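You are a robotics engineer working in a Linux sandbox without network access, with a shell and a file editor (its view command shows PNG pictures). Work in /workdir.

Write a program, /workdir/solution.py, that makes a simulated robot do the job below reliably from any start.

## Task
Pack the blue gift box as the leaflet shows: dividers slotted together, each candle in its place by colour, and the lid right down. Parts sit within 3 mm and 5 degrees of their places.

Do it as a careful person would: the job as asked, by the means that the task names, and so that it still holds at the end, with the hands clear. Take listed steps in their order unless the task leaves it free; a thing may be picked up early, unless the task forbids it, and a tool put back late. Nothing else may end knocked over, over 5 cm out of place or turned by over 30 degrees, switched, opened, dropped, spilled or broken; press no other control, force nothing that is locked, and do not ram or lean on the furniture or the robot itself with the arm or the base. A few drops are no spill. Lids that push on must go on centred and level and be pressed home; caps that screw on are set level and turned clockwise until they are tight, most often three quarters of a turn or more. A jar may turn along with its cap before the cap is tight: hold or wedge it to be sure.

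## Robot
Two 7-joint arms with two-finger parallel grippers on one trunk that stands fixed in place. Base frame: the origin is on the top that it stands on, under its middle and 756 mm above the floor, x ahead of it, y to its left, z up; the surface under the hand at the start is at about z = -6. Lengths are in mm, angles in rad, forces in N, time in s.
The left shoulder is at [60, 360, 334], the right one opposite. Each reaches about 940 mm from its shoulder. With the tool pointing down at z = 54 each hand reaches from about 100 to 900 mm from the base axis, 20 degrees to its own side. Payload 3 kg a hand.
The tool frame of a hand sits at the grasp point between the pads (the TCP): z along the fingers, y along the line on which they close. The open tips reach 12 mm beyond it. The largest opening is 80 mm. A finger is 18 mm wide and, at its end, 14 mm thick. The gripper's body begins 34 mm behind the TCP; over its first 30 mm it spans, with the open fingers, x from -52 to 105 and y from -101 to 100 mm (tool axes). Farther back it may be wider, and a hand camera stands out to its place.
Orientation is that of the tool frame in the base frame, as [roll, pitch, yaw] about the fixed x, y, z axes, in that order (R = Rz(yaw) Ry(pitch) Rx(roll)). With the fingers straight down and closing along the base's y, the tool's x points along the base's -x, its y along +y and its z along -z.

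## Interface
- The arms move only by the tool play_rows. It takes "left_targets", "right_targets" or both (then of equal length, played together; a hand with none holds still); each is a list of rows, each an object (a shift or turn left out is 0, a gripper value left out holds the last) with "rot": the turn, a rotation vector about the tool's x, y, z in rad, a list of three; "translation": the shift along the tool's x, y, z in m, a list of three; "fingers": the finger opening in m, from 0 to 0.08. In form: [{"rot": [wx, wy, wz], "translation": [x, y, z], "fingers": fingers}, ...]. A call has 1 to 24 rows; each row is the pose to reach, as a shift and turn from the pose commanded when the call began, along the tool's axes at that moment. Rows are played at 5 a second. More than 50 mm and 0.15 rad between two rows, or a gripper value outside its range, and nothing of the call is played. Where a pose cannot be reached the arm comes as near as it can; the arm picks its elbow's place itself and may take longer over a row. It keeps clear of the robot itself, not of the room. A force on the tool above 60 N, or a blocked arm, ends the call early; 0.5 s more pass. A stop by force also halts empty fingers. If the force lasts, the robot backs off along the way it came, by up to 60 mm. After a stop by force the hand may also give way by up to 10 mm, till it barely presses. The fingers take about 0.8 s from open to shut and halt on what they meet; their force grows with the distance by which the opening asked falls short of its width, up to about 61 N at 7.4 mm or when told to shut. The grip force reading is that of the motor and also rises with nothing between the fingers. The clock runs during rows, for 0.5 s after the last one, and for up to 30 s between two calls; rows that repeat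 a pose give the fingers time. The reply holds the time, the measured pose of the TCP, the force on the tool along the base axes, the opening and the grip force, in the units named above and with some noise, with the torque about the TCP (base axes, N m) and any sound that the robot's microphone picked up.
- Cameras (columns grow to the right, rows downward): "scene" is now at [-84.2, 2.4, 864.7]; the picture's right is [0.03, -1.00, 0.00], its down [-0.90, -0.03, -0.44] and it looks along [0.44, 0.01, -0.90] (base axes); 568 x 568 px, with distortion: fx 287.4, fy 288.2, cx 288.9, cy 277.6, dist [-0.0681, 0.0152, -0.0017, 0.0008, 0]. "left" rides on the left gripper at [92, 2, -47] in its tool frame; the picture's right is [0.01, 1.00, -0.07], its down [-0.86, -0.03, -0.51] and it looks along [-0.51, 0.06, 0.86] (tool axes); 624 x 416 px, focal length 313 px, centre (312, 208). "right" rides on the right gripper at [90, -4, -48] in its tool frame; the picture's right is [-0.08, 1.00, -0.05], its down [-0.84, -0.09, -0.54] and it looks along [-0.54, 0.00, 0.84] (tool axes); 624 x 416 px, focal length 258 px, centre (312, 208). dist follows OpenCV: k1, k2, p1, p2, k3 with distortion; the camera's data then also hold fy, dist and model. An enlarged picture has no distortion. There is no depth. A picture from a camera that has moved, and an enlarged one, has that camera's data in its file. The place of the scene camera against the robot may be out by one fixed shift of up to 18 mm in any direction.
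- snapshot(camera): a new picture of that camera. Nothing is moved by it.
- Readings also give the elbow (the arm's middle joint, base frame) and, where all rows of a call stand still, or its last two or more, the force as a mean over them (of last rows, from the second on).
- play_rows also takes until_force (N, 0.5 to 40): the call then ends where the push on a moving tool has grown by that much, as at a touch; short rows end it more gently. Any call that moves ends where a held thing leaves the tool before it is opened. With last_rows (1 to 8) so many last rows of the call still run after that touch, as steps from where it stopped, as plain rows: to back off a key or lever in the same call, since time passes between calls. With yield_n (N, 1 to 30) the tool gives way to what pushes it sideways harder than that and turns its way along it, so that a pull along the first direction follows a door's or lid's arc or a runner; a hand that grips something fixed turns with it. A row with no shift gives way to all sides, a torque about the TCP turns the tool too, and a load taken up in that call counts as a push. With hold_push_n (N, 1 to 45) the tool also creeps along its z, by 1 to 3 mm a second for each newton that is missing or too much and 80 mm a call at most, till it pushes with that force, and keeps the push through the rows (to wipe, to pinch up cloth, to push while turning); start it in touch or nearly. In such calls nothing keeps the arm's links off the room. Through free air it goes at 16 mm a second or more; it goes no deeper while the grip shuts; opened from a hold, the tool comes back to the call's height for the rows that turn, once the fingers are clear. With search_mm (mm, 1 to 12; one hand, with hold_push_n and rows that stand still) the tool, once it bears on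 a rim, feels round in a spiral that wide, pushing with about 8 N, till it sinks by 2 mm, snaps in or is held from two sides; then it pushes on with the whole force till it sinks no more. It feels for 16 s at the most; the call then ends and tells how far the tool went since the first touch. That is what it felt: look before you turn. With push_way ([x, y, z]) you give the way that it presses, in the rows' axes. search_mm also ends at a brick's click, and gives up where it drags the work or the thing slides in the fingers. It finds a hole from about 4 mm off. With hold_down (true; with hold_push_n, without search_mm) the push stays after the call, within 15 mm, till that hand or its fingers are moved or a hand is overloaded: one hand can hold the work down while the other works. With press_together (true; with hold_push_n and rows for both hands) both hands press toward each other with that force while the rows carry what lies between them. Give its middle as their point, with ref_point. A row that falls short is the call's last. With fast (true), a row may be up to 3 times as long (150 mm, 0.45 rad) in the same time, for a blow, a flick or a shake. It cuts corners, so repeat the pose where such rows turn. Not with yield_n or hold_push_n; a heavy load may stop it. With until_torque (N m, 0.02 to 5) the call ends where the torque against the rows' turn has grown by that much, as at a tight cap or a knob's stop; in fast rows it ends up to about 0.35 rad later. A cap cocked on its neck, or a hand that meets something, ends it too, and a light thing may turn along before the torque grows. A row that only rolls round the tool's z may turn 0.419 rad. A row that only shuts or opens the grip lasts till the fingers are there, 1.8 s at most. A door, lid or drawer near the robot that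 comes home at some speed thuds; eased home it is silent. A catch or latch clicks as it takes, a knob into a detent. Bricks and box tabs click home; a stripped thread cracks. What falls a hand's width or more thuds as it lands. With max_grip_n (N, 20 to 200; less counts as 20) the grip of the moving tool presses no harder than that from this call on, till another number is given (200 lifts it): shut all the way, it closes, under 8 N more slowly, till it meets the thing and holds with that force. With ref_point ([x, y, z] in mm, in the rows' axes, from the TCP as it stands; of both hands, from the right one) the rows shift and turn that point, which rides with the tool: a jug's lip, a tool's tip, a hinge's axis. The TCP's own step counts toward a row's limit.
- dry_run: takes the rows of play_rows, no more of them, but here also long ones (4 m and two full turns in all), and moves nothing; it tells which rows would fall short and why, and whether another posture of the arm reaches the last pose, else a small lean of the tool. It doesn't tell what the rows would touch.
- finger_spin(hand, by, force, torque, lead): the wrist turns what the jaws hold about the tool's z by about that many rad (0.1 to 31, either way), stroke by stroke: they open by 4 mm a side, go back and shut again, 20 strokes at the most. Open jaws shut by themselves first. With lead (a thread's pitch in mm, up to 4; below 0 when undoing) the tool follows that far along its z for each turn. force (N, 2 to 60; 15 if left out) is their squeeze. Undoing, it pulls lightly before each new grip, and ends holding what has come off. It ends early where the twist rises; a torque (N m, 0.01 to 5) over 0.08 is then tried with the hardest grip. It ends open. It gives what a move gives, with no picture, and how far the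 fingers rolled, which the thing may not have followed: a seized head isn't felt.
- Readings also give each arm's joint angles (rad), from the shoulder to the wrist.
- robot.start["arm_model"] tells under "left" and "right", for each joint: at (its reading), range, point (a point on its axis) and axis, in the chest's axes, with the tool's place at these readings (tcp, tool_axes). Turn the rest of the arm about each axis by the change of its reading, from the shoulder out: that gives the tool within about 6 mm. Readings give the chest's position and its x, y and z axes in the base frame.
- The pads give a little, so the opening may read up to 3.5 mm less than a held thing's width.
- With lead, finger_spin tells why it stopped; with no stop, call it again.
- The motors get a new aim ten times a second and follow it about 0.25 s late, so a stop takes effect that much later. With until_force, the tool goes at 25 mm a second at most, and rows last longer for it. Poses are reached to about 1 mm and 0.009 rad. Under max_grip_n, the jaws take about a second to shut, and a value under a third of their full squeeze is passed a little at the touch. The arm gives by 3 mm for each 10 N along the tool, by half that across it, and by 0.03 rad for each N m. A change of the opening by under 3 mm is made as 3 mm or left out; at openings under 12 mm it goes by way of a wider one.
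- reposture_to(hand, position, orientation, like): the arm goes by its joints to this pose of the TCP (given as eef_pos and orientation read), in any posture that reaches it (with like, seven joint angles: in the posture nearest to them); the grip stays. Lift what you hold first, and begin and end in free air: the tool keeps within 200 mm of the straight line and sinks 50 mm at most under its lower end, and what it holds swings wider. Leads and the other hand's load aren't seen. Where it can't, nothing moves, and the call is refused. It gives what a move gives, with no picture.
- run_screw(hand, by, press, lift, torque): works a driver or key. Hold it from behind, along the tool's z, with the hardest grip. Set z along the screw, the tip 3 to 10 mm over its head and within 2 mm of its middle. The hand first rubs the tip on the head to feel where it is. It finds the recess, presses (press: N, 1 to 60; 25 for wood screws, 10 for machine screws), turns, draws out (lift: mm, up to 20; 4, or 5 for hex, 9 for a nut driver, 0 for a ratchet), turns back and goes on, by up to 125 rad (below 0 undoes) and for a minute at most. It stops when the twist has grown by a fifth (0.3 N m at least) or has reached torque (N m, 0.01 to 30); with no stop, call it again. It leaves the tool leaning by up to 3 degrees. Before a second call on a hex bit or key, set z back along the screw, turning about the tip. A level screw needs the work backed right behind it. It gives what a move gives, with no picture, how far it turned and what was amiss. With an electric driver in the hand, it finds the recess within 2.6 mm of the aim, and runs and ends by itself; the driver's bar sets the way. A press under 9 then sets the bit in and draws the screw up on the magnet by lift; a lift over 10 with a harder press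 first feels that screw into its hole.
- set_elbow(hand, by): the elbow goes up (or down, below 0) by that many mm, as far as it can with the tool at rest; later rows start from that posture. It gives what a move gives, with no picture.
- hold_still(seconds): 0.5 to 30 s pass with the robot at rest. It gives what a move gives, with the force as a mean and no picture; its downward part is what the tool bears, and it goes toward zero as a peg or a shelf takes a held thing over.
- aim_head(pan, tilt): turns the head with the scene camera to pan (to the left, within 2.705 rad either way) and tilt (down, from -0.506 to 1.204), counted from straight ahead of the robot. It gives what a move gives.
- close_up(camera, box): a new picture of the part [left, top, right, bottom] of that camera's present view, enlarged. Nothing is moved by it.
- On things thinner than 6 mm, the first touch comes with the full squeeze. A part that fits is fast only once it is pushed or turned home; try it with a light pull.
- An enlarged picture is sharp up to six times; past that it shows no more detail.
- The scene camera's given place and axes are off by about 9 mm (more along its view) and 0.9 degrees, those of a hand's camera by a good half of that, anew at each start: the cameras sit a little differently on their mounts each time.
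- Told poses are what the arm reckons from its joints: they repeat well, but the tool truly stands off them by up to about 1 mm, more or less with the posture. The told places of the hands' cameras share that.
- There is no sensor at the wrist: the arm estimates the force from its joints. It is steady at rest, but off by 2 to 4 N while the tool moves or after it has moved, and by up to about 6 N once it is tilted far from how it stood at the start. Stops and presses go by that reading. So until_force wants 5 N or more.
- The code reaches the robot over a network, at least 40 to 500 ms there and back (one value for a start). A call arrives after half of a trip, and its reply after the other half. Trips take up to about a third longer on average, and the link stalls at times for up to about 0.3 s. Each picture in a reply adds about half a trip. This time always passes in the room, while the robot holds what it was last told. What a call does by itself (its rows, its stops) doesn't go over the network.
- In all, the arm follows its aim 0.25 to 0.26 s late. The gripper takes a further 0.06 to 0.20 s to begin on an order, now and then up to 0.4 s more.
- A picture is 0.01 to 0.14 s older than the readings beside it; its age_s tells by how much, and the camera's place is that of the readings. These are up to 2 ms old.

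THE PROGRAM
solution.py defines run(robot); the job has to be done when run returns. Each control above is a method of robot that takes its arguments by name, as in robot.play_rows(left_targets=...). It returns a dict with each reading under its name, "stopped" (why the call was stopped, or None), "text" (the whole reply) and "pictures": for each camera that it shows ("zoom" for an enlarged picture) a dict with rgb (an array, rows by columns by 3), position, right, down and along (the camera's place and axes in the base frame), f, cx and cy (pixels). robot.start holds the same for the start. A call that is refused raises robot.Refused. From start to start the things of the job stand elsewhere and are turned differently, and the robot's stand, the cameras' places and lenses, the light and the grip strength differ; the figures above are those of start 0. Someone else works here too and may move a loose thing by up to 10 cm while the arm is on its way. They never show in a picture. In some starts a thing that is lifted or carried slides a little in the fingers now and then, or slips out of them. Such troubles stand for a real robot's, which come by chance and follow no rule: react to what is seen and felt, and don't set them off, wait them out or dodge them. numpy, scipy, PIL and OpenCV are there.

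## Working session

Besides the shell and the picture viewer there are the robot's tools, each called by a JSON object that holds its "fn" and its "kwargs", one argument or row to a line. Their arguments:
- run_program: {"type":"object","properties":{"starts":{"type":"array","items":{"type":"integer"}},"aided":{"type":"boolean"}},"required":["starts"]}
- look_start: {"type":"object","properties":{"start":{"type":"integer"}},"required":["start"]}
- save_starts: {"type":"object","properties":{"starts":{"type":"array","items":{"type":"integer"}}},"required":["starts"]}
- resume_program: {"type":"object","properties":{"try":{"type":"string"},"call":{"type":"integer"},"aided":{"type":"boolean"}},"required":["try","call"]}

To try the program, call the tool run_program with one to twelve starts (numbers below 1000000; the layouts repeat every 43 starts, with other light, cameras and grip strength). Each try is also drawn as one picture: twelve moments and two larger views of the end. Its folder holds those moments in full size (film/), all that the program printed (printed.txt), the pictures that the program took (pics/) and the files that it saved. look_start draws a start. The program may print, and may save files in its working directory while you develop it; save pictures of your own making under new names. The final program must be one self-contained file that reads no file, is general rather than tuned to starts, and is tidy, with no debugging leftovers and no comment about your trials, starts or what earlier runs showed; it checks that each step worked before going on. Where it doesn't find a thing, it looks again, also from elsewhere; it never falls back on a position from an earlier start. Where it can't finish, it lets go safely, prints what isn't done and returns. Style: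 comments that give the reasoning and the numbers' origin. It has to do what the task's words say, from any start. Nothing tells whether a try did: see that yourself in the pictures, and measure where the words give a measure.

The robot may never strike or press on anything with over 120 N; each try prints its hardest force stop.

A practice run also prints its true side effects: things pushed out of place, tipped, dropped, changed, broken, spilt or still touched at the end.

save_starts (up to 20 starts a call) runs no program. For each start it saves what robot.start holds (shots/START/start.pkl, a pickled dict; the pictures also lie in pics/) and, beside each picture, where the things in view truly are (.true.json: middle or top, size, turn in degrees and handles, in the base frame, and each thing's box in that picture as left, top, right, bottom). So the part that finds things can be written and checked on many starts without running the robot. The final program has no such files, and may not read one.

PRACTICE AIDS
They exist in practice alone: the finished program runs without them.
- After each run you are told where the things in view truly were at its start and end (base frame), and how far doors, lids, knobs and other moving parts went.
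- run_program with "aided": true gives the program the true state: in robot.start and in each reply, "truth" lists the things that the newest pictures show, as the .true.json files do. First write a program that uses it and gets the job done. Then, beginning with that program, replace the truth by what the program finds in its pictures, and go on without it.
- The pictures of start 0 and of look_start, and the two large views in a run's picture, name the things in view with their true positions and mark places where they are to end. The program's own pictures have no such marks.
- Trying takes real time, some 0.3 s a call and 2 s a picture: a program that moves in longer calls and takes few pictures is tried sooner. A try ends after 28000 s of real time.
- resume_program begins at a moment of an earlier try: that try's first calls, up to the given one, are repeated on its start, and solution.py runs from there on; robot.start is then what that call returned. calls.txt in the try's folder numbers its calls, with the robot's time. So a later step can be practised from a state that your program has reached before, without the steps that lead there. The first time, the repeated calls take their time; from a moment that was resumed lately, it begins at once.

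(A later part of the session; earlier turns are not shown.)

```bash
cd /workdir && ls dev && wc -l dev/p*.py && cat dev/p1_geom.py && cat mk.sh
```

```text
cal.pkl
collect.py
dbg.py
ed.py
kin0.py
layouts.pkl
layouts.py
off.py
old
p1_geom.py
p2_arm.py
p3_sight.py
p4_parts.py
p5_bench.py
p6_job.py
probe1.py
probe2.py
rec.py
replay.py
t1.py
t10.py
t11.py
t12.py
t13.py
t14.py
t15.py
t16.py
t17.py
t18.py
t19.py
t2.py
t20.py
t21.py
t22.py
t23.py
t24.py
t3.py
t4.py
t5.py
t6.py
t7.py
t8.py
t9.py
   244 dev/p1_geom.py
   283 dev/p2_arm.py
   296 dev/p3_sight.py
   205 dev/p4_parts.py
   438 dev/p5_bench.py
   709 dev/p6_job.py
    23 dev/probe1.py
    28 dev/probe2.py
  2226 total
import collections
import contextlib
import copy
import functools
import itertools

import cv2
import numpy as np
from scipy import ndimage
from scipy.spatial.distance import cdist
from scipy.spatial.transform import Rotation

HANDS = ("left", "right")
X, Y, Z = np.eye(3)


class Trouble(Exception):
    """A step did not work; its caller may look again and try anew."""


class Blocked(Trouble):
    """An arm has no free way to where it should go."""


def remembered(method):
    """Keeps a method's results in its object, so that they are freed along with it."""
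    @functools.wraps(method)
    def recall(self, *arguments):
        results = vars(self).setdefault("results", {})
        if (method, arguments) not in results:
            results[method, arguments] = method(self, *arguments)
        return results[method, arguments]

    return recall


# ---------------------------------------------------------------- geometry
# Poses are 4 x 4 matrices, lengths are in mm. A solid is convex and is kept as its planes
# (rows n, d with n.p + d > 0 outside), which serves both for clearance and for sight lines.

def unit(v):
    v = np.asarray(v, float)
    return v / (np.linalg.norm(v, axis=-1, keepdims=True) + 1e-12)


def pose(turn_matrix=np.eye(3), place=(0, 0, 0)):
    out = np.eye(4)
    out[:3, :3], out[:3, 3] = turn_matrix, place
    return out


def shift(*place):
    return pose(place=place)


def turn(vector):
    return pose(cv2.Rodrigues(np.array(vector, float))[0])


def twist(six):
    """The pose made of a shift (first three) and a rotation vector (last three)."""
    return shift(*six[:3]) @ turn(six[3:])


def untwist(frame):
    return np.r_[frame[:3, 3], Rotation.from_matrix(frame[:3, :3]).as_rotvec()]


def inv(frame):
    return pose(frame[:3, :3].T, -frame[:3, :3].T @ frame[:3, 3])


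def carry(frame, points):
    return np.asarray(points, float) @ frame[:3, :3].T + frame[:3, 3]


def about(point, move):
    """A move whose turn goes about a point instead of the origin."""
    return shift(*point) @ move @ shift(*-point)


def flat(x, y, z, yaw=0.0):
    return shift(x, y, z) @ turn(Z * yaw)


def raised(frame, by):
    return shift(0, 0, by) @ frame


def backed(tool, by):
    return tool @ shift(0, 0, -by)


def yaw_of(frame):
    return np.arctan2(frame[1, 0], frame[0, 0])


DOWN = pose(np.diag([-1.0, 1.0, -1.0]))  # the tool with its fingers straight down


def block(low, high):
    return np.r_[np.c_[np.eye(3), -np.array(high, float)], np.c_[-np.eye(3), low]]


def drum(radius, bottom, top):
    a = np.arange(16) * np.pi / 8
    return np.r_[np.c_[np.cos(a), np.sin(a), 0 * a, 0 * a - radius],
                 [[0, 0, 1, -top], [0, 0, -1, bottom]]]


def moved(frame, solids):
    back = inv(frame)
    return [planes @ back for planes in solids]


def clearance(centres, radii, solids):
    """The least gap between spheres (..., n, 3) and solids; it errs low beside an edge."""
    points = centres.reshape(-1, 3).T
    gap = np.full(points.shape[1], 1e3)
    for planes in solids:
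        gap = np.minimum(gap, (planes[:, :3] @ points + planes[:, 3:]).max(0))
    return (gap.reshape(centres.shape[:-1]) - radii).min(-1)


def sphere_gap(centres, radii, others):
    """The least gap between spheres (..., n, 3) and other spheres (rows x, y, z, r)."""
    spans = cdist(centres.reshape(-1, 3), others[:, :3]) - others[:, 3]
    return (spans.min(1).reshape(centres.shape[:-1]) - radii).min(-1)


def apart(balls, others):
    return sphere_gap(balls[:, :3], balls[:, 3], others)


def spheres(xs, ys, zs, radius):
    return np.array([(*p, radius) for p in itertools.product(xs, ys, zs)], float)


def swept(frames, balls):
    """The centres of spheres at each of several frames, and their radii."""
    frames = np.asarray(frames)
    return balls[:, :3] @ np.swapaxes(frames[..., :3, :3], -1, -2) + frames[..., None, :3, 3], balls[:, 3]


def carry_spheres(frame, balls):
    return np.c_[carry(frame, balls[:, :3]), balls[:, 3]]


# -------------------------------------------------------------- kinematics

def spin(axis, angles):
    return Rotation.from_rotvec(np.outer(angles, axis)).as_matrix()


def apply(turns, vectors):
    return (turns @ vectors[..., None])[..., 0]


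def angle_about(axis, u, v):
    """The turn about the axis that brings u nearest to v."""
    return np.arctan2(np.cross(u, v) @ axis, (u * v).sum(-1) - (u @ axis) * (v @ axis))


def two_angles(first, second, u, v, branch):
    """Turns about two crossing axes that take u to v (Paden and Kahan's second problem)."""
    c, normal = first @ second, np.cross(first, second)
    a = (v @ first - c * (u @ second)) / (1 - c * c)
    b = (u @ second - c * (v @ first)) / (1 - c * c)
    rest = ((v * v).sum(-1) - a * a - b * b - 2 * a * b * c) / (1 - c * c)
    via = np.outer(a, first) + np.outer(b, second) + np.outer(branch * np.sqrt(abs(rest)), normal)
    return angle_about(first, via, v), angle_about(second, u, via), rest > 0


class Chain:
    """One arm's joints, from the arm model that the robot gives at the start."""

    def __init__(self, model, chest):
        self.at = np.array(model["at"])
        self.low, self.high = np.array(model["range"]).T
        self.point = carry(chest, model["point"])
        self.axis = unit(np.array(model["axis"]) @ chest[:3, :3].T)
        axes = Rotation.from_matrix(np.array(model["tool_axes"]).T).as_matrix()
        self.tool = chest @ pose(axes, model["tcp"])

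    def forward(self, postures):
        """Tool poses, joint points and joint axes for rows of joint angles."""
        change = np.atleast_2d(postures) - self.at
        link = np.tile(np.eye(4), (len(change), 1, 1))
        points, axes = [], []
        for point, axis, angles in zip(self.point, self.axis, change.T):
            points.append(link[:, :3, :3] @ point + link[:, :3, 3])
            axes.append(link[:, :3, :3] @ axis)
            link[:, :3, :3] = link[:, :3, :3] @ spin(axis, angles)
            link[:, :3, 3] = points[-1] - link[:, :3, :3] @ point
        return link @ self.tool, points, axes

    def postures(self, tool, margin=0.05):
        """All postures for a tool pose. The last joint is swept; the rest then follows in
        closed form, as three axes meet in the shoulder and two in the wrist."""
        a, (shoulder, elbow, wrist, flange) = self.axis, self.point[[0, 3, 4, 6]]
        sweep = np.arange(self.low[6] + margin, self.high[6] - margin, 0.03) - self.at[6]
        q7, wrist_branch, shoulder_branch = (g.ravel() for g in np.meshgrid(sweep, [-1, 1], [-1, 1]))
        whole = tool @ inv(self.tool)
        link6 = whole[:3, :3] @ spin(a[6], -q7)
        reach = carry(whole, flange) + link6 @ (wrist - flange) - shoulder
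        upper, fore = np.linalg.norm(shoulder - elbow), np.linalg.norm(wrist - elbow)
        bend = (upper ** 2 + fore ** 2 - (reach ** 2).sum(1)) / (2 * upper * fore)
        folded = angle_about(a[3], wrist - elbow, shoulder - elbow)
        q4 = folded - np.sign(folded) * np.arccos(np.clip(bend, -1, 1))
        q5, q6, wrist_ok = two_angles(a[4], a[5], apply(link6.transpose(0, 2, 1), -reach),
                                      spin(a[3], -q4) @ (shoulder - elbow) + elbow - wrist, wrist_branch)
        link3 = link6 @ spin(a[5], -q6) @ spin(a[4], -q5) @ spin(a[3], -q4)
        q1, q2, shoulder_ok = two_angles(a[0], a[1], a[2], link3 @ a[2], shoulder_branch)
        q3 = angle_about(a[2], a[1], spin(a[1], -q2) @ spin(a[0], -q1) @ link3 @ a[1])
        q = (np.c_[q1, q2, q3, q4, q5, q6, q7] + self.at - self.low) % (2 * np.pi) + self.low
        inside = ((q > self.low + margin - 1e-6) & (q < self.high - margin)).all(1)
        return q[inside & wrist_ok & shoulder_ok & (abs(bend) < 0.99)]

    def strain(self, postures):
        """How awkward postures are: joints near their ends, a low elbow, a stretched arm, a
        forearm rolled onto its back or folded sideways against the robot's body."""
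        room = np.minimum(postures - self.low, self.high - postures)
        _, points, axes = self.forward(postures)
        stretch = np.linalg.norm(points[4] - points[0], axis=1) / self.length()
        return (3 * np.exp(-room / 0.15).sum(1) + 4 * axes[3][:, 2] ** 2
                + 0.3 * postures[:, 2] ** 2 + 3 * np.exp((stretch - 1) / 0.02)
                + 5 * (points[3][:, 2] < points[0][:, 2]) + 3 * np.maximum(0, abs(postures[:, 4]) - 1.5)
                + 5 * ((abs(postures[:, 2]) > 1.2) & (postures[:, 3] > 2.8) & (postures[:, 4] < 0)))

    def length(self):
        shoulder, elbow, wrist = self.point[[0, 3, 4]]
        return np.linalg.norm(shoulder - elbow) + np.linalg.norm(wrist - elbow)

    def links(self, postures):
        """Tool poses, and spheres (centres, radii) that cover the arm from shoulder to wrist.
        The links are about 120 mm thick in the pictures, and twice that across the joints."""
        tools, p, a = self.forward(postures)
        along = a[4] * ((p[3] - p[4]) * a[4]).sum(1, keepdims=True)
        balls = [(p[0] + side * 65 * a[1], 62) for side in (-1, 0, 1)]
        balls += [(p[0] + t * (p[2] - p[0]), 62) for t in (0.25, 0.5, 0.75)]
        balls += [(p[3] + side * 50 * a[3], 62) for side in (-1, 1)]
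        balls += [(p[4] + t * along, 58) for t in (1, 0.8, 0.6, 0.4, 0.2, 0)]
        balls += [(p[4] + t * along + side * 75 * a[5], 50) for side in (-1, 1) for t in (0, 0.25)]
        return tools, np.stack([b[0] for b in balls], 1), np.array([b[1] for b in balls], float)
#!/bin/sh
cd /workdir; cat dev/p1_geom.py dev/p2_arm.py dev/p3_sight.py dev/p4_parts.py dev/p5_bench.py dev/p6_job.py $1 > solution.py; python3 -c "import ast;ast.parse(open('solution.py').read())"; wc -l solution.py
```

```bash
cd /workdir && cat dev/p2_arm.py
```

```text
# ------------------------------------------------------------------ motion

NO_SPHERES = np.zeros((0, 4))
HOVER = 75       # how far short of a grip the hand stops to look: the part then fills its picture
ELBOW_ROOM = 45  # between the two arms: the robot stops an arm some 30 mm short of the other
POLE = np.r_[spheres([-20], [0], range(0, 900, 60), 50), spheres([40], [0], [0], 40)]  # carries the head


def hand_spheres(gap, mount, camera_radius=21):
    """Spheres over fingers, gripper body, camera and flange, in the tool frame. The sizes are
    those of the robot's description; the body's slim waist is measured from pictures."""
    inner = gap / 2
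    both = lambda *ys: [side * (inner + y) for side in (-1, 1) for y in ys]
    camera = mount[:3, 3] - 14 * Z
    return np.r_[spheres([-6, 0, 6], both(3, 11), [-3, 9], 3.3),
                 spheres([-4, 4], both(15), [-14], 6), spheres([-4, 4], both(18), [-26], 7),
                 spheres([0], np.linspace(-82, 82, 11), [-55], 22),
                 spheres([0], np.linspace(-72, 72, 5), [-76], 32),
                 spheres([-41], [-7, 7], [-48, -64], 13),
                 [(*camera, camera_radius), (60, 0, -75, 18), (0, 0, -130, 50), (0, 0, -180, 55), (0, 0, -235, 55)],
                 spheres([0], [-55, 55], [-128], 35)]


class Arm:
    """One arm: its readings, its camera's mount, and moves that keep clear of known things."""

    def __init__(self, rig, name):
        self.rig, self.name = rig, name
        start = rig.readings
        self.side = 1 if name == "left" else -1
        self.chain = Chain(start["arm_model"][name],
                           pose(np.array(start["chest axes"]).T, start["chest position"]))
        self.aim = self.tool
        self.mount = inv(self.tool) @ told_pose(start["pictures"][name])
        self.part = self.grip = self.width = None  # what it holds, the tool's pose on that, the width there
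        self.tries = 0                             # how often it has tried to put down what it holds
        self.failures = []                         # tool poses at which something went wrong
        self.bulk = np.array([ball for ball in hand_spheres(0, self.mount) if ball[3] > 24 or ball[0] > 70])
        x, y, _ = self.chain.point[0]
        self.column = np.r_[spheres([x], [y], range(70, 300, 35), 60), spheres([x - 20, x - 80], [y], [10], 92)]
        self.guard = drum(105, 25, 400) @ shift(-x, -y, 0)  # round the column: the robot lets no hand in

    def read(self, what):
        return np.array(self.rig.readings[f"{self.name}_{what}"])

    @property
    def tool(self):
        return pose(Rotation.from_euler("xyz", self.read("orientation")).as_matrix(), self.read("eef_pos"))

    @property
    def gap(self):
        return float(self.read("finger_gap"))

    @property
    def other(self):
        return self.rig.arms["left" if self.name == "right" else "right"]

    @property
    def load(self):
        """Spheres over what the hand carries, in the tool frame."""
        return carry_spheres(inv(self.grip), self.part.spheres) if self.part else NO_SPHERES

    def body(self, posture=None, gap=None):
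        """Spheres over links and hand, as the arm stands now or in a given posture."""
        tools, centres, radii = self.chain.links(self.read("joint angles") if posture is None else posture)
        hand = hand_spheres(self.gap if gap is None else gap, self.mount)
        return np.r_[np.c_[centres[0], radii], carry_spheres(self.tool if posture is None else tools[0], hand)]

    def looking(self, point, yaw, distance, tilt=0.0):
        """The tool pose that has a point in the middle of the hand camera's picture."""
        attitude = turn(Z * yaw) @ DOWN @ turn(Y * tilt)
        return shift(*(point - carry(attitude @ self.mount, [0, 0, distance]))) @ attitude

    def hand_room(self, tools, solids, gap):
        """The hand's clearance at tool poses, from things and from the robot's fixed parts. The
        robot's own guard takes the camera to be smaller than it is."""
        hand = swept(tools, hand_spheres(gap, self.mount))
        return np.min([clearance(*hand, solids), sphere_gap(*hand, POLE),
                       clearance(*swept(tools, hand_spheres(gap, self.mount, 15)), [self.guard, self.other.guard])], axis=0)

    def link_room(self, postures, solids, beside):
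        """The links' clearance from things, from the robot itself and from `beside` (spheres)."""
        tools, centres, radii = self.chain.links(postures)
        room = np.minimum(clearance(centres[:, 3:], radii[3:], solids + [self.other.guard]),  # the shoulder stays put
                          sphere_gap(centres, radii, np.r_[POLE, beside]) - 10)
        hand, sizes = swept(tools, self.bulk)
        spans = np.linalg.norm(hand[:, :, None] - centres[:, None, :6], axis=-1)  # shoulder and upper arm
        return np.minimum(room, (spans - sizes[:, None] - radii[:6]).min((1, 2)))

    def plan(self, tools, solids, beside=NO_SPHERES):
        """(cost, posture) for the first tool pose, such that the others follow without a change
        of posture; the cost is infinite where there is none."""
        postures = costs = None
        for tool in tools[::-1]:
            options = self.chain.postures(tool)
            if len(options):
                options = options[self.link_room(options, solids, beside) > 12]
            if not len(options):
                return np.inf, None
            strain = self.chain.strain(options)
            if postures is not None:
                jump = np.linalg.norm(options[:, None] - postures, axis=-1)
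                strain = np.maximum(strain, (costs + np.where(jump < 1.2, 2 * jump ** 2, np.inf)).min(1))
            postures, costs = options, strain
        costs = costs + 0.25 * np.linalg.norm(postures - self.read("joint angles"), axis=1)
        return costs.min(), postures[costs.argmin()]

    def route(self, goal, solids):
        """Closely spaced postures from here to the goal: straight through joint space where
        that is free, else by the shortest of many random detours."""
        start, hand = self.read("joint angles"), np.r_[hand_spheres(self.gap, self.mount), self.load]
        beside = np.r_[self.other.body(), carry_spheres(self.other.tool, self.other.load)] + [0, 0, 0, 20]
        if apart(self.body(goal), beside) + 20 < ELBOW_ROOM - 5:
            raise Blocked(f"the {self.other.name} arm is in the way")

        def room(postures):
            tools = self.chain.forward(postures)[0]
            return np.min([self.link_room(postures, solids, beside), sphere_gap(*swept(tools, hand), beside),
                           clearance(*swept(tools, hand), solids), self.hand_room(tools, [], self.gap)], axis=0)

        ends = np.minimum(room(np.array([start, goal])), 20) - 2
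        random = np.random.default_rng(0)
        thirds = np.linspace(start, goal, 4)[1:3]
        bends = random.normal(size=(400, 1, 7)) + 0.5 * random.normal(size=(400, 2, 7))
        detours = np.clip(thirds + bends * np.linspace(0, 0.7, 400)[:, None, None],
                          self.chain.low + 0.06, self.chain.high - 0.06)
        for vias in detours:
            knots = [start, *vias, goal]
            path = np.vstack([np.linspace(a, b, 2 + int(abs(b - a).max() / 0.08))
                              for a, b in zip(knots, knots[1:])])
            # 18 mm are kept, except close to an end that is itself tighter.
            near = np.linalg.norm(path[:, None] - [start, goal], axis=-1)
            needed = np.minimum(18, (ends + 15 * near).min(1))
            if (room(path[::4]) > needed[::4]).all() and (room(path) > needed).all():
                return path
        raise Blocked(f"no free way for the {self.name} arm")

    def travel(self, tool, posture, solids):
        """Goes through free air by the joints, in legs so short that the robot's own way
        between their ends is the one that was checked."""
        path = self.route(posture, solids)
        tools = self.chain.forward(path)[0]
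        tools[-1] = tool
        places = tools[:, :3, 3]

        def off_chord(points):
            return np.linalg.norm(np.cross(points - points[0], unit(points[-1] - points[0])), axis=1).max()

        def one_leg(i, j):
            steps = path[i:j + 1] - path[i]
            bent = np.linalg.norm(steps - np.outer(steps @ unit(steps[-1]), unit(steps[-1])), axis=1).max()
            sinks = min(places[i, 2], places[j, 2]) - places[i:j + 1, 2].min()
            return bent < 0.01 and sinks < 30 and off_chord(places[i:j + 1]) < 140

        i = 0
        while i < len(path) - 1:
            j = next((j for j in range(len(path) - 1, i, -1) if one_leg(i, j)), i + 1)
            while j > i and not self.hop(tools[j], path[j]):
                j = (i + j) // 2
            if j == i:
                j += 1
                self.glide(tools[j])
            i = j

    def hop(self, tool, posture):
        """One leg by the joints. Returns False where the robot finds no way for it."""
        try:
            reply = self.rig.call("reposture_to", hand=self.name, position=tool[:3, 3].tolist(), like=posture.tolist(),
                                  orientation=Rotation.from_matrix(tool[:3, :3]).as_euler("xyz").tolist())
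        except Trouble:
            return False
        self.aim = self.tool if reply["stopped"] else tool
        if reply["stopped"]:
            raise Trouble(f"the {self.name} arm was stopped: {reply['stopped']}")
        return True

    def rows(self, tool, step):
        move = untwist(inv(self.aim) @ tool)
        count = max(np.linalg.norm(move[:3]) / step, np.linalg.norm(move[3:]) / 0.1, 1)
        count = min(24, int(np.ceil(count)))
        return [{"translation": (move[:3] * k / count / 1000).tolist(), "rot": (move[3:] * k / count).tolist()}
                for k in range(1, count + 1)]

    def reaches(self, tool):
        return "fall short" not in self.rig.call("dry_run", **{f"{self.name}_targets": self.rows(tool, 20)})["text"]

    def line(self, tool, step=20, **options):
        """A straight move of `step` mm a row. Returns why it stopped early, or None."""
        reply = self.rig.call("play_rows", **{f"{self.name}_targets": self.rows(tool, step)}, **options)
        stopped = reply["stopped"] or ("out of reach" if "out of reach" in reply["text"] else None)
        self.aim = self.tool if stopped else tool
        return stopped

    def settle(self, tool, within):
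        """Comes down onto a pose until the readings agree with it. The joints stick by about
        0.5 mm against the way they last went, so each try ends going down, as the next move will."""
        aim = tool
        for _ in range(4):
            self.glide(raised(aim, 8))
            self.glide(aim, 3)
            miss = untwist(inv(self.tool) @ tool)
            if max(np.linalg.norm((tool - self.tool)[:2, 3]), 60 * np.linalg.norm(miss[3:])) < within:
                break
            aim = tool @ inv(self.tool) @ aim

    def glide(self, tool, step=20, **options):
        """A straight move through what should be free air."""
        stopped = self.line(tool, step, **options)
        if stopped:
            raise Trouble(f"the {self.name} arm was stopped: {stopped}")

    def creep(self, tool):
        """The same close to things. It ends at a touch: 9 N is twice what the force reading errs by."""
        self.glide(tool, 4, until_force=9)

    def fingers(self, gap, **options):
        self.rig.call("play_rows", **{f"{self.name}_targets": [{"fingers": gap / 1000}] * 2}, **options)

    @contextlib.contextmanager
    def trying(self, tool):
        """Notes a tool pose at which the enclosed steps fail, so that the next plan differs."""
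        try:
            yield
        except Trouble:
            self.failures.append(tool)
            raise

    def failures_near(self, tool):
        return sum(np.linalg.norm(untwist(inv(failed) @ tool) / [25, 25, 25, 0.35, 0.35, 0.35]) < 1 for failed in self.failures)

    def take_hold(self, part, width):
        self.part, self.grip, self.width, self.tries = part, inv(part.frame) @ self.tool, width, 0
        part.holder, part.lodged = self, False
        self.check_hold()

    def grips(self, width):
        """Whether the opening fits a part's width; the pads give by up to 3.5 mm."""
        return max(width / 3, width - 5) < self.gap < width + 3

    def check_hold(self):
        """Brings the held part's pose up to date, or counts it as lost."""
        part = self.part
        part.frame = self.tool @ inv(self.grip)
        if not self.grips(self.width):
            self.part, part.holder, part.trust = None, None, 0.0
            raise Trouble(f"the {part.shape.name} isn't in the fingers")

    def lift(self, height):
        """Lifts the held part straight up till its foot is at a height, or as far as the arm can."""
        self.check_hold()
        self.line(raised(self.aim, max(0, height - self.part.foot)), 8)
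        self.check_hold()

    def let_go(self, opening, way=raised):
        self.fingers(opening)
        self.part.holder, self.part = None, None
        self.line(way(self.aim, HOVER), 10)
        self.fingers(80)


class Rig:
    """The robot: its latest readings, its arms and its cameras."""

    def __init__(self, robot):
        self.robot = robot
        self.readings = dict(robot.start)
        self.lenses = dict(robot.start["pictures"])
        self.arms = {name: Arm(self, name) for name in HANDS}

    def call(self, control, **arguments):
        try:
            reply = getattr(self.robot, control)(**arguments)
        except self.robot.Refused as refusal:
            raise Trouble(f"{control} was refused: {refusal}") from refusal
        self.readings.update(reply)
        return reply


def told_pose(picture):
    axes = np.array([picture["right"], picture["down"], picture["along"]]).T
    return pose(Rotation.from_matrix(axes).as_matrix(), picture["position"])
```

```bash
cd /workdir && cat dev/p3_sight.py
```

```text
# ------------------------------------------------------------------- sight
# Pictures are used as logarithms of their colours: a step across an edge is then the same
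# under any exposure and colour cast. A tone says which way that step must go, seen from the
# edge's inner side.

LIGHT = np.array([1, 1, 1]) / 3
BLUE = np.array([-0.5, -0.5, 1])
PURPLE = np.array([0.5, -1, 0.5])
RED = np.array([1.0, -1, 0])
YELLOW = -BLUE
ANY = np.zeros(3)
FAINTEST = 0.045  # the weakest step that counts as an edge: about three times the grain

# The materials' RED and BLUE tones, and how far light and shade may shift each of the two.
COLOURS = {"purple": (0.24, 0.22, 0.15, 0.18), "yellow": (0.16, -0.95, 0.18, 0.38),
           "cream": (0.05, -0.17, 0.13, 0.24), "blue": (-0.11, 0.26, 0.15, 0.17),
           "brown": (0.26, -0.50, 0.17, 0.32), "white": (0.02, 0.0, 0.13, 0.2)}


def likeness(log, colour):
    red, blue, red_range, blue_range = COLOURS[colour]
    return 1 / (1 + (((log @ RED - red) / red_range) ** 2 + ((log @ BLUE - blue) / blue_range) ** 2) ** 2)


def strength(rise, tone):
    """The size of a step in colour, counted the tone's way; with no tone, any way."""
    return np.where(tone.any(-1), (rise * tone).sum(-1),
                    0.7 * np.hypot(rise @ LIGHT, 1.5 * np.hypot(rise @ BLUE, rise @ RED)))


def cuts(solids, points, ways, begin=0.0):
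    """Whether the lines from points along ways pass through a solid (pared by 0.15 mm, so that
    a thing does not hide its own edges)."""
    hit = np.zeros(len(points), bool)
    for planes in solids:
        height, rate = planes[:, :3] @ points.T + planes[:, 3:] + 0.15, planes[:, :3] @ ways.T + 1e-12
        at = -height / rate
        hit |= np.where(rate < 0, at, begin).max(0, initial=begin) < np.where(rate > 0, at, 1).min(0, initial=1)
    return hit


def screened(balls, points, eye):
    """Whether spheres stand between points and an eye."""
    ways, centres = points - eye, balls[:, :3] - eye
    abreast = unit(ways) @ centres.T
    nearest = np.clip(abreast, 0, np.linalg.norm(ways, axis=1, keepdims=True))
    return ((centres ** 2).sum(1) + nearest * (nearest - 2 * abreast) < (balls[:, 3] + 1) ** 2).any(1)


def sample(image, pixels):
    return cv2.remap(image, np.clip(pixels, -1e4, 1e4).astype(np.float32), None, cv2.INTER_LINEAR,
                     borderMode=cv2.BORDER_REPLICATE)


class View:
    """A picture without distortion, its camera's pose, and the robot's spheres at that time."""

    def __init__(self, picture, correction, robot_spheres):
        self.told = told_pose(picture)
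        self.frame = self.told @ correction
        gaps = np.linalg.norm(robot_spheres[:, :3] - self.eye, axis=1) - robot_spheres[:, 3]
        self.robot_spheres = robot_spheres[gaps > 10]  # all but the camera's own housing
        self.f, self.centre = picture["f"], np.array([picture["cx"], picture["cy"]]) - 0.5
        self.size = np.array(np.shape(picture["rgb"])[1::-1])
        # The offset keeps the grain of dark places from passing for edges.
        self.log = np.log(cv2.GaussianBlur(np.asarray(picture["rgb"], np.float32), (0, 0), 0.7) + 25)

    @property
    def eye(self):
        return self.frame[:3, 3]

    def project(self, points):
        local = carry(inv(self.frame), points)
        return self.centre + self.f * local[..., :2] / np.maximum(local[..., 2:], 1)

    def grain(self, point):
        """The mm that a pixel spans at a point."""
        return np.linalg.norm(point - self.eye) / self.f

    def holds(self, pixels):
        return ((pixels > 3) & (pixels < self.size - 4)).all(-1)

    def shows(self, points, solids=()):
        return (self.holds(self.project(points)) & ~screened(self.robot_spheres, points, self.eye)
                & ~cuts(solids, points, self.eye - points))

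    def colours(self, points):
        pixels = self.project(points)
        return sample(self.log, pixels.reshape(len(pixels), -1, 2)).reshape(np.shape(points))


def edge(a, b, inward, tone, outline=False, spacing=3.0):
    """Points on a straight edge, as rows: place, way along, way to the inner side, tone, and
    whether it counts only where it is the thing's outline."""
    a, b = np.array(a, float), np.array(b, float)
    count = max(1, int(np.linalg.norm(b - a) / spacing))
    places = a + np.outer((np.arange(count) + 0.5) / count, b - a)
    return np.c_[places, np.tile(np.r_[unit(b - a), unit(inward), tone, outline], (count, 1))]


def mirrored(*edges):
    """Edges of one quarter, mirrored into all four."""
    rows = np.vstack(edges)
    return np.vstack([rows * np.r_[[x, y, 1] * 3, [1] * 4] for x in (1, -1) for y in (1, -1)])


def loop(x, y, z, inward, upward, tone, outline=False, spacing=3.0):
    """A level rectangle of edges with the half sides x and y."""
    return mirrored(edge([0, y, z], [x, y, z], [0, -inward, upward], tone, outline, spacing),
                    edge([x, 0, z], [x, y, z], [-inward, 0, upward], tone, outline, spacing))


def carry_edges(frame, rows):
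    return np.c_[carry(frame, rows[:, :3]), rows[:, 3:6] @ frame[:3, :3].T, rows[:, 6:9] @ frame[:3, :3].T, rows[:, 9:]]


def facing_edges(thing, eye):
    """A thing's edges that it doesn't hide itself: their places in its own frame, and their rows
    in the base frame, with the inner side taken square to the line of sight."""
    local = thing.edges(eye)
    rows, own = carry_edges(thing.scaled, local), thing.solids
    points, ways = rows[:, :3], eye - rows[:, :3]
    across = np.cross(rows[:, 3:6], unit(ways))
    keep = ~cuts(own, points, ways) & (np.linalg.norm(across, axis=1) > 0.2)
    rows[:, 6:9] = unit(across) * np.where((across * rows[:, 6:9]).sum(1, keepdims=True) < 0, -1, 1)
    keep &= ~((rows[:, 12] > 0) & cuts(own, points - 0.6 * rows[:, 6:9], ways, begin=-1.0))
    return local[keep, :3], rows[keep]


def trace(view, thing, hiders, reach):
    """Seeks a thing's visible edges within `reach` mm of where its pose puts them. Returns
    the edge points (thing's frame), the pixels found, their normals, and which were found."""
    local, rows = facing_edges(thing, view.eye)
    keep = view.shows(rows[:, :3], hiders)
    if keep.sum() < 3:
        return np.zeros((0, 3)), np.zeros((0, 2)), np.zeros((0, 2)), np.zeros(0, bool)
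    points, along, across, tone = np.split(rows[keep, :12], 4, axis=1)
    pixels = view.project(points)
    tangent = unit(view.project(points + along) - pixels)
    normal = tangent[:, ::-1] * [1, -1]
    per_mm = ((view.project(points + across) - pixels) * normal).sum(1, keepdims=True)
    normal, per_mm = normal * np.sign(per_mm), abs(per_mm)
    ticks = np.arange(-20, 21)
    stride = np.maximum(0.6, reach * per_mm / 16)
    line = pixels[:, None] + (stride * ticks)[..., None] * normal[:, None]
    profile = np.mean([sample(view.log, line + (k * per_mm * tangent)[:, None])
                       for k in (-1, -0.5, 0, 0.5, 1)], axis=0)
    step = strength(4 * ndimage.gaussian_filter1d(profile, 1.0, axis=1, order=1), tone[:, None])
    off = abs(stride * ticks / per_mm) / reach
    peak = (step >= np.roll(step, 1, 1)) & (step > np.roll(step, -1, 1)) & (off <= 1) & (step > FAINTEST)
    # Of several steps the nearer one wins, unless it is much the weaker.
    best = np.where(peak, np.sqrt(np.clip(step, 0, 0.4)) * (1 - 0.6 * off), -1).argmax(1).clip(1, 39)
    # A logarithm draws an edge toward its dark side, so its middle is taken on the plain values.
    plain = np.maximum(step, 0) * np.exp(profile @ LIGHT)
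    weight = (plain * np.exp(-0.5 * ((ticks - ticks[best, None]) / 2.0) ** 2)) ** 2 + 1e-12
    found = (weight @ ticks / weight.sum(1))[:, None] * stride
    return local[keep], pixels + found * normal, normal / per_mm, peak.any(1)


def misses(view, thing, traced):
    """How far each edge point lies from the edge that was found for it, in mm."""
    points, pixels, normals, _ = traced
    return ((view.project(carry(thing.scaled, points)) - pixels) * normals).sum(1)


def support(views, thing, hiders=()):
    """The share of a thing's visible edge points that have an edge under them; nought where
    a loose thing's colour is wrong, and None where less than a third of it is in sight."""
    hits, shades, seen = [], [], 0
    for view in views:
        near = max(0.7, 1.2 * view.grain(thing.middle))
        traced = trace(view, thing, hiders, 2 * near)
        if not len(traced[0]):
            continue
        normal = 1.3 * unit(traced[2])
        ways = np.stack([normal, normal[:, ::-1] * [1, -1]])
        across, along = strength(sample(view.log, traced[1] + ways) - sample(view.log, traced[1] - ways), ANY)
        runs_right = along < 0.4 * across + FAINTEST / 5
        hits += list(traced[3] & runs_right & (abs(misses(view, thing, traced)) < near))
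        seen += len(traced[0]) / len(facing_edges(thing, view.eye)[0])
        for colour, spots in thing.shape.patches.items():
            spots = carry(thing.scaled, spots)
            shades += list(likeness(view.colours(spots), colour)[view.shows(spots, hiders)])
    if seen < 1 / 3:
        return None
    return 0.0 if shades and np.mean(shades) < 0.3 and not thing.holder else float(np.mean(hits))


def solve(pairs, traces, setter, spread, x, reach):
    """One robust least-squares step from x toward laying things' edges on the traced ones."""
    def errors(values):
        setter(values)
        return np.concatenate([misses(*pair, traced)[traced[3]] for pair, traced in zip(pairs, traces)])

    miss, move = errors(x), np.zeros(len(x))
    slopes = np.array([errors(x + 1e-3 * nudge) - miss for nudge in np.diag(spread)]).T / 1e-3
    for tolerance in reach * np.geomspace(0.6, 0.15, 6):
        # Neighbouring points err alike, so each counts as a tenth of a measurement.
        weight = 0.1 / tolerance ** 2 / (1 + ((miss + slopes @ move) / tolerance) ** 2) ** 1.5
        move = -np.linalg.solve((slopes.T * weight) @ slopes + np.eye(len(x)), (slopes.T * weight) @ miss + x / spread)
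    setter(x + move * spread)
    return x + move * spread


def adjust(pairs, setter, spread, reach, hiders=lambda thing: (), x=None):
    """Fits things to views. `setter(x)` moves things or cameras by the numbers x, which are
    expected within `spread` of zero. Edges are sought within `reach` mm, then ever nearer."""
    x = np.zeros(len(spread)) if x is None else x
    finest = max(1.0, 2 * min(view.grain(thing.middle) for view, thing in pairs))
    reach = max(reach, finest)
    for reach in np.geomspace(reach, finest, 2 + int(2.5 * np.log(reach / finest))):
        setter(x)
        traces = [trace(view, thing, hiders(thing), reach) for view, thing in pairs]
        x = solve(pairs, traces, setter, np.array(spread, float), x, reach)
    return x


def fit(views, thing, hiders, reach, lean=1e-4, rise=12):
    """Fits one thing, which may lean by about `lean` rad and stand `rise` mm higher or lower.
    Returns its support."""
    begin, middle = thing.frame, thing.middle
    idle = begin[:3, 2] * isinstance(thing.shape, Candle)  # a turn about this axis doesn't show

    def setter(x):
        thing.frame = about(middle, shift(*x[:3]) @ turn(x[3:] - idle * (idle @ x[3:]))) @ begin

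    adjust([(view, thing) for view in views], setter, [2 * reach, 2 * reach, rise, lean, lean, 0.3], reach, lambda _: hiders)
    return support(views, thing, hiders)


class Chart:
    """A view redrawn from above, at any level. A thing's level edges look the same there
    wherever it stands, so one stencil can be slid over the whole zone (lowest and highest x, y)."""

    def __init__(self, view, zone, cell, border):
        self.view, self.cell, self.pad = view, cell, int(border / cell) + 2
        axes = [np.arange(low - self.pad * cell, high + self.pad * cell, cell) for low, high in np.transpose(zone)]
        self.grid = np.stack(np.meshgrid(*axes, 0, indexing="ij"), -1)[:, :, 0]
        self.middle = self.grid.mean((0, 1))
        self.soft = cv2.GaussianBlur(view.log, (0, 0), 0.4 * cell / view.grain(self.middle))

    @remembered
    def level(self, z):
        pixels = self.view.project(self.grid + Z * z)
        image = sample(self.soft, pixels)
        slopes = [cv2.Sobel(image, -1, *order) / 4 for order in ((0, 1), (1, 0))]
        return image, slopes, self.view.holds(pixels)

    @remembered
    def edge_map(self, z, tone, sector):
        _, (dx, dy), inside = self.level(z)
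        c, s = float(np.cos(sector * np.pi / 8)), float(np.sin(sector * np.pi / 8))
        tones = np.float32([tone] if any(tone) else [0.7 * LIGHT, BLUE, RED])
        across, along = (cv2.transform(rise, tones) for rise in (c * dx + s * dy, c * dy - s * dx))
        if not any(tone):
            across, along = (np.sqrt(np.einsum("ijk,ijk->ij", rise, rise)) for rise in (across, along))
        return cv2.dilate(np.clip((across - 1.5 * abs(along)) / 0.1, 0, 1) * inside, np.ones((2, 2)))

    @remembered
    def colour_map(self, z, colour):
        image, _, inside = self.level(z)
        return np.float32(likeness(image, colour) * inside)

    def window(self, image, offset):
        i, j = self.pad + np.round(offset[:2] / self.cell).astype(int)
        return image[i:len(image) + i - 2 * self.pad, j:image.shape[1] + j - 2 * self.pad]

    def guesses(self, shape, level, tip, turns):
        """(score, pose) of the places where a shape may be that is tipped over by an angle, has
        its foot at a level and is turned by any angle between the two `turns`."""
        rest, best, yaws = shift(0, 0, level) @ shape.tipped(tip), 0, 0
        turns = np.arange(*turns, min(0.27, 2 * self.cell / shape.radius))
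        for yaw in turns[:1] if isinstance(shape, Candle) and not tip else turns:
            thing = Thing(shape, flat(*self.middle, yaw) @ rest)
            rows = facing_edges(thing, self.view.eye)[1]
            # Steep edges, and those at the foot of a small thing, change with its place in the zone.
            rows = rows[(abs(rows[:, 5]) < 0.6) & ((rows[:, 2] > thing.middle[2] - 12) | (shape is LEAFLET))]
            edges = []
            for row in rows[::1 + len(rows) // 60]:
                sector = round(np.arctan2(row[7], row[6]) * 8 / np.pi) % (16 if row[9:12].any() else 8)
                edges.append(self.window(self.edge_map(5 * round(row[2] / 5), tuple(row[9:12]), sector), row[:3] - self.middle))
            shades = [self.window(self.colour_map(10 * round(spot[2] / 10), colour), spot - self.middle)
                      for colour, spots in shape.patches.items() for spot in carry(thing.scaled, spots)] or [1]
            score = sum(edges) / len(edges) * np.sqrt(sum(shades) / len(shades))
            best, yaws = np.maximum(best, score), np.where(score > best, yaw, yaws)
        smooth = cv2.GaussianBlur(best, (0, 0), 0.6)
        tops = np.argwhere((smooth == cv2.dilate(smooth, np.ones((9, 9)))) & (best > 0.2))
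        places = self.window(self.grid, np.zeros(2))
        return [(best[i, j], flat(*places[i, j], yaws[i, j]) @ rest) for i, j in tops]

    def things(self, shape, level, tips, turns):
        """The guesses for several tips, the likeliest first."""
        guesses = [guess for tip in tips for guess in self.guesses(shape, level, tip, turns)]
        return [Thing(shape, frame) for _, frame in sorted(guesses, key=lambda guess: -guess[0])]
```

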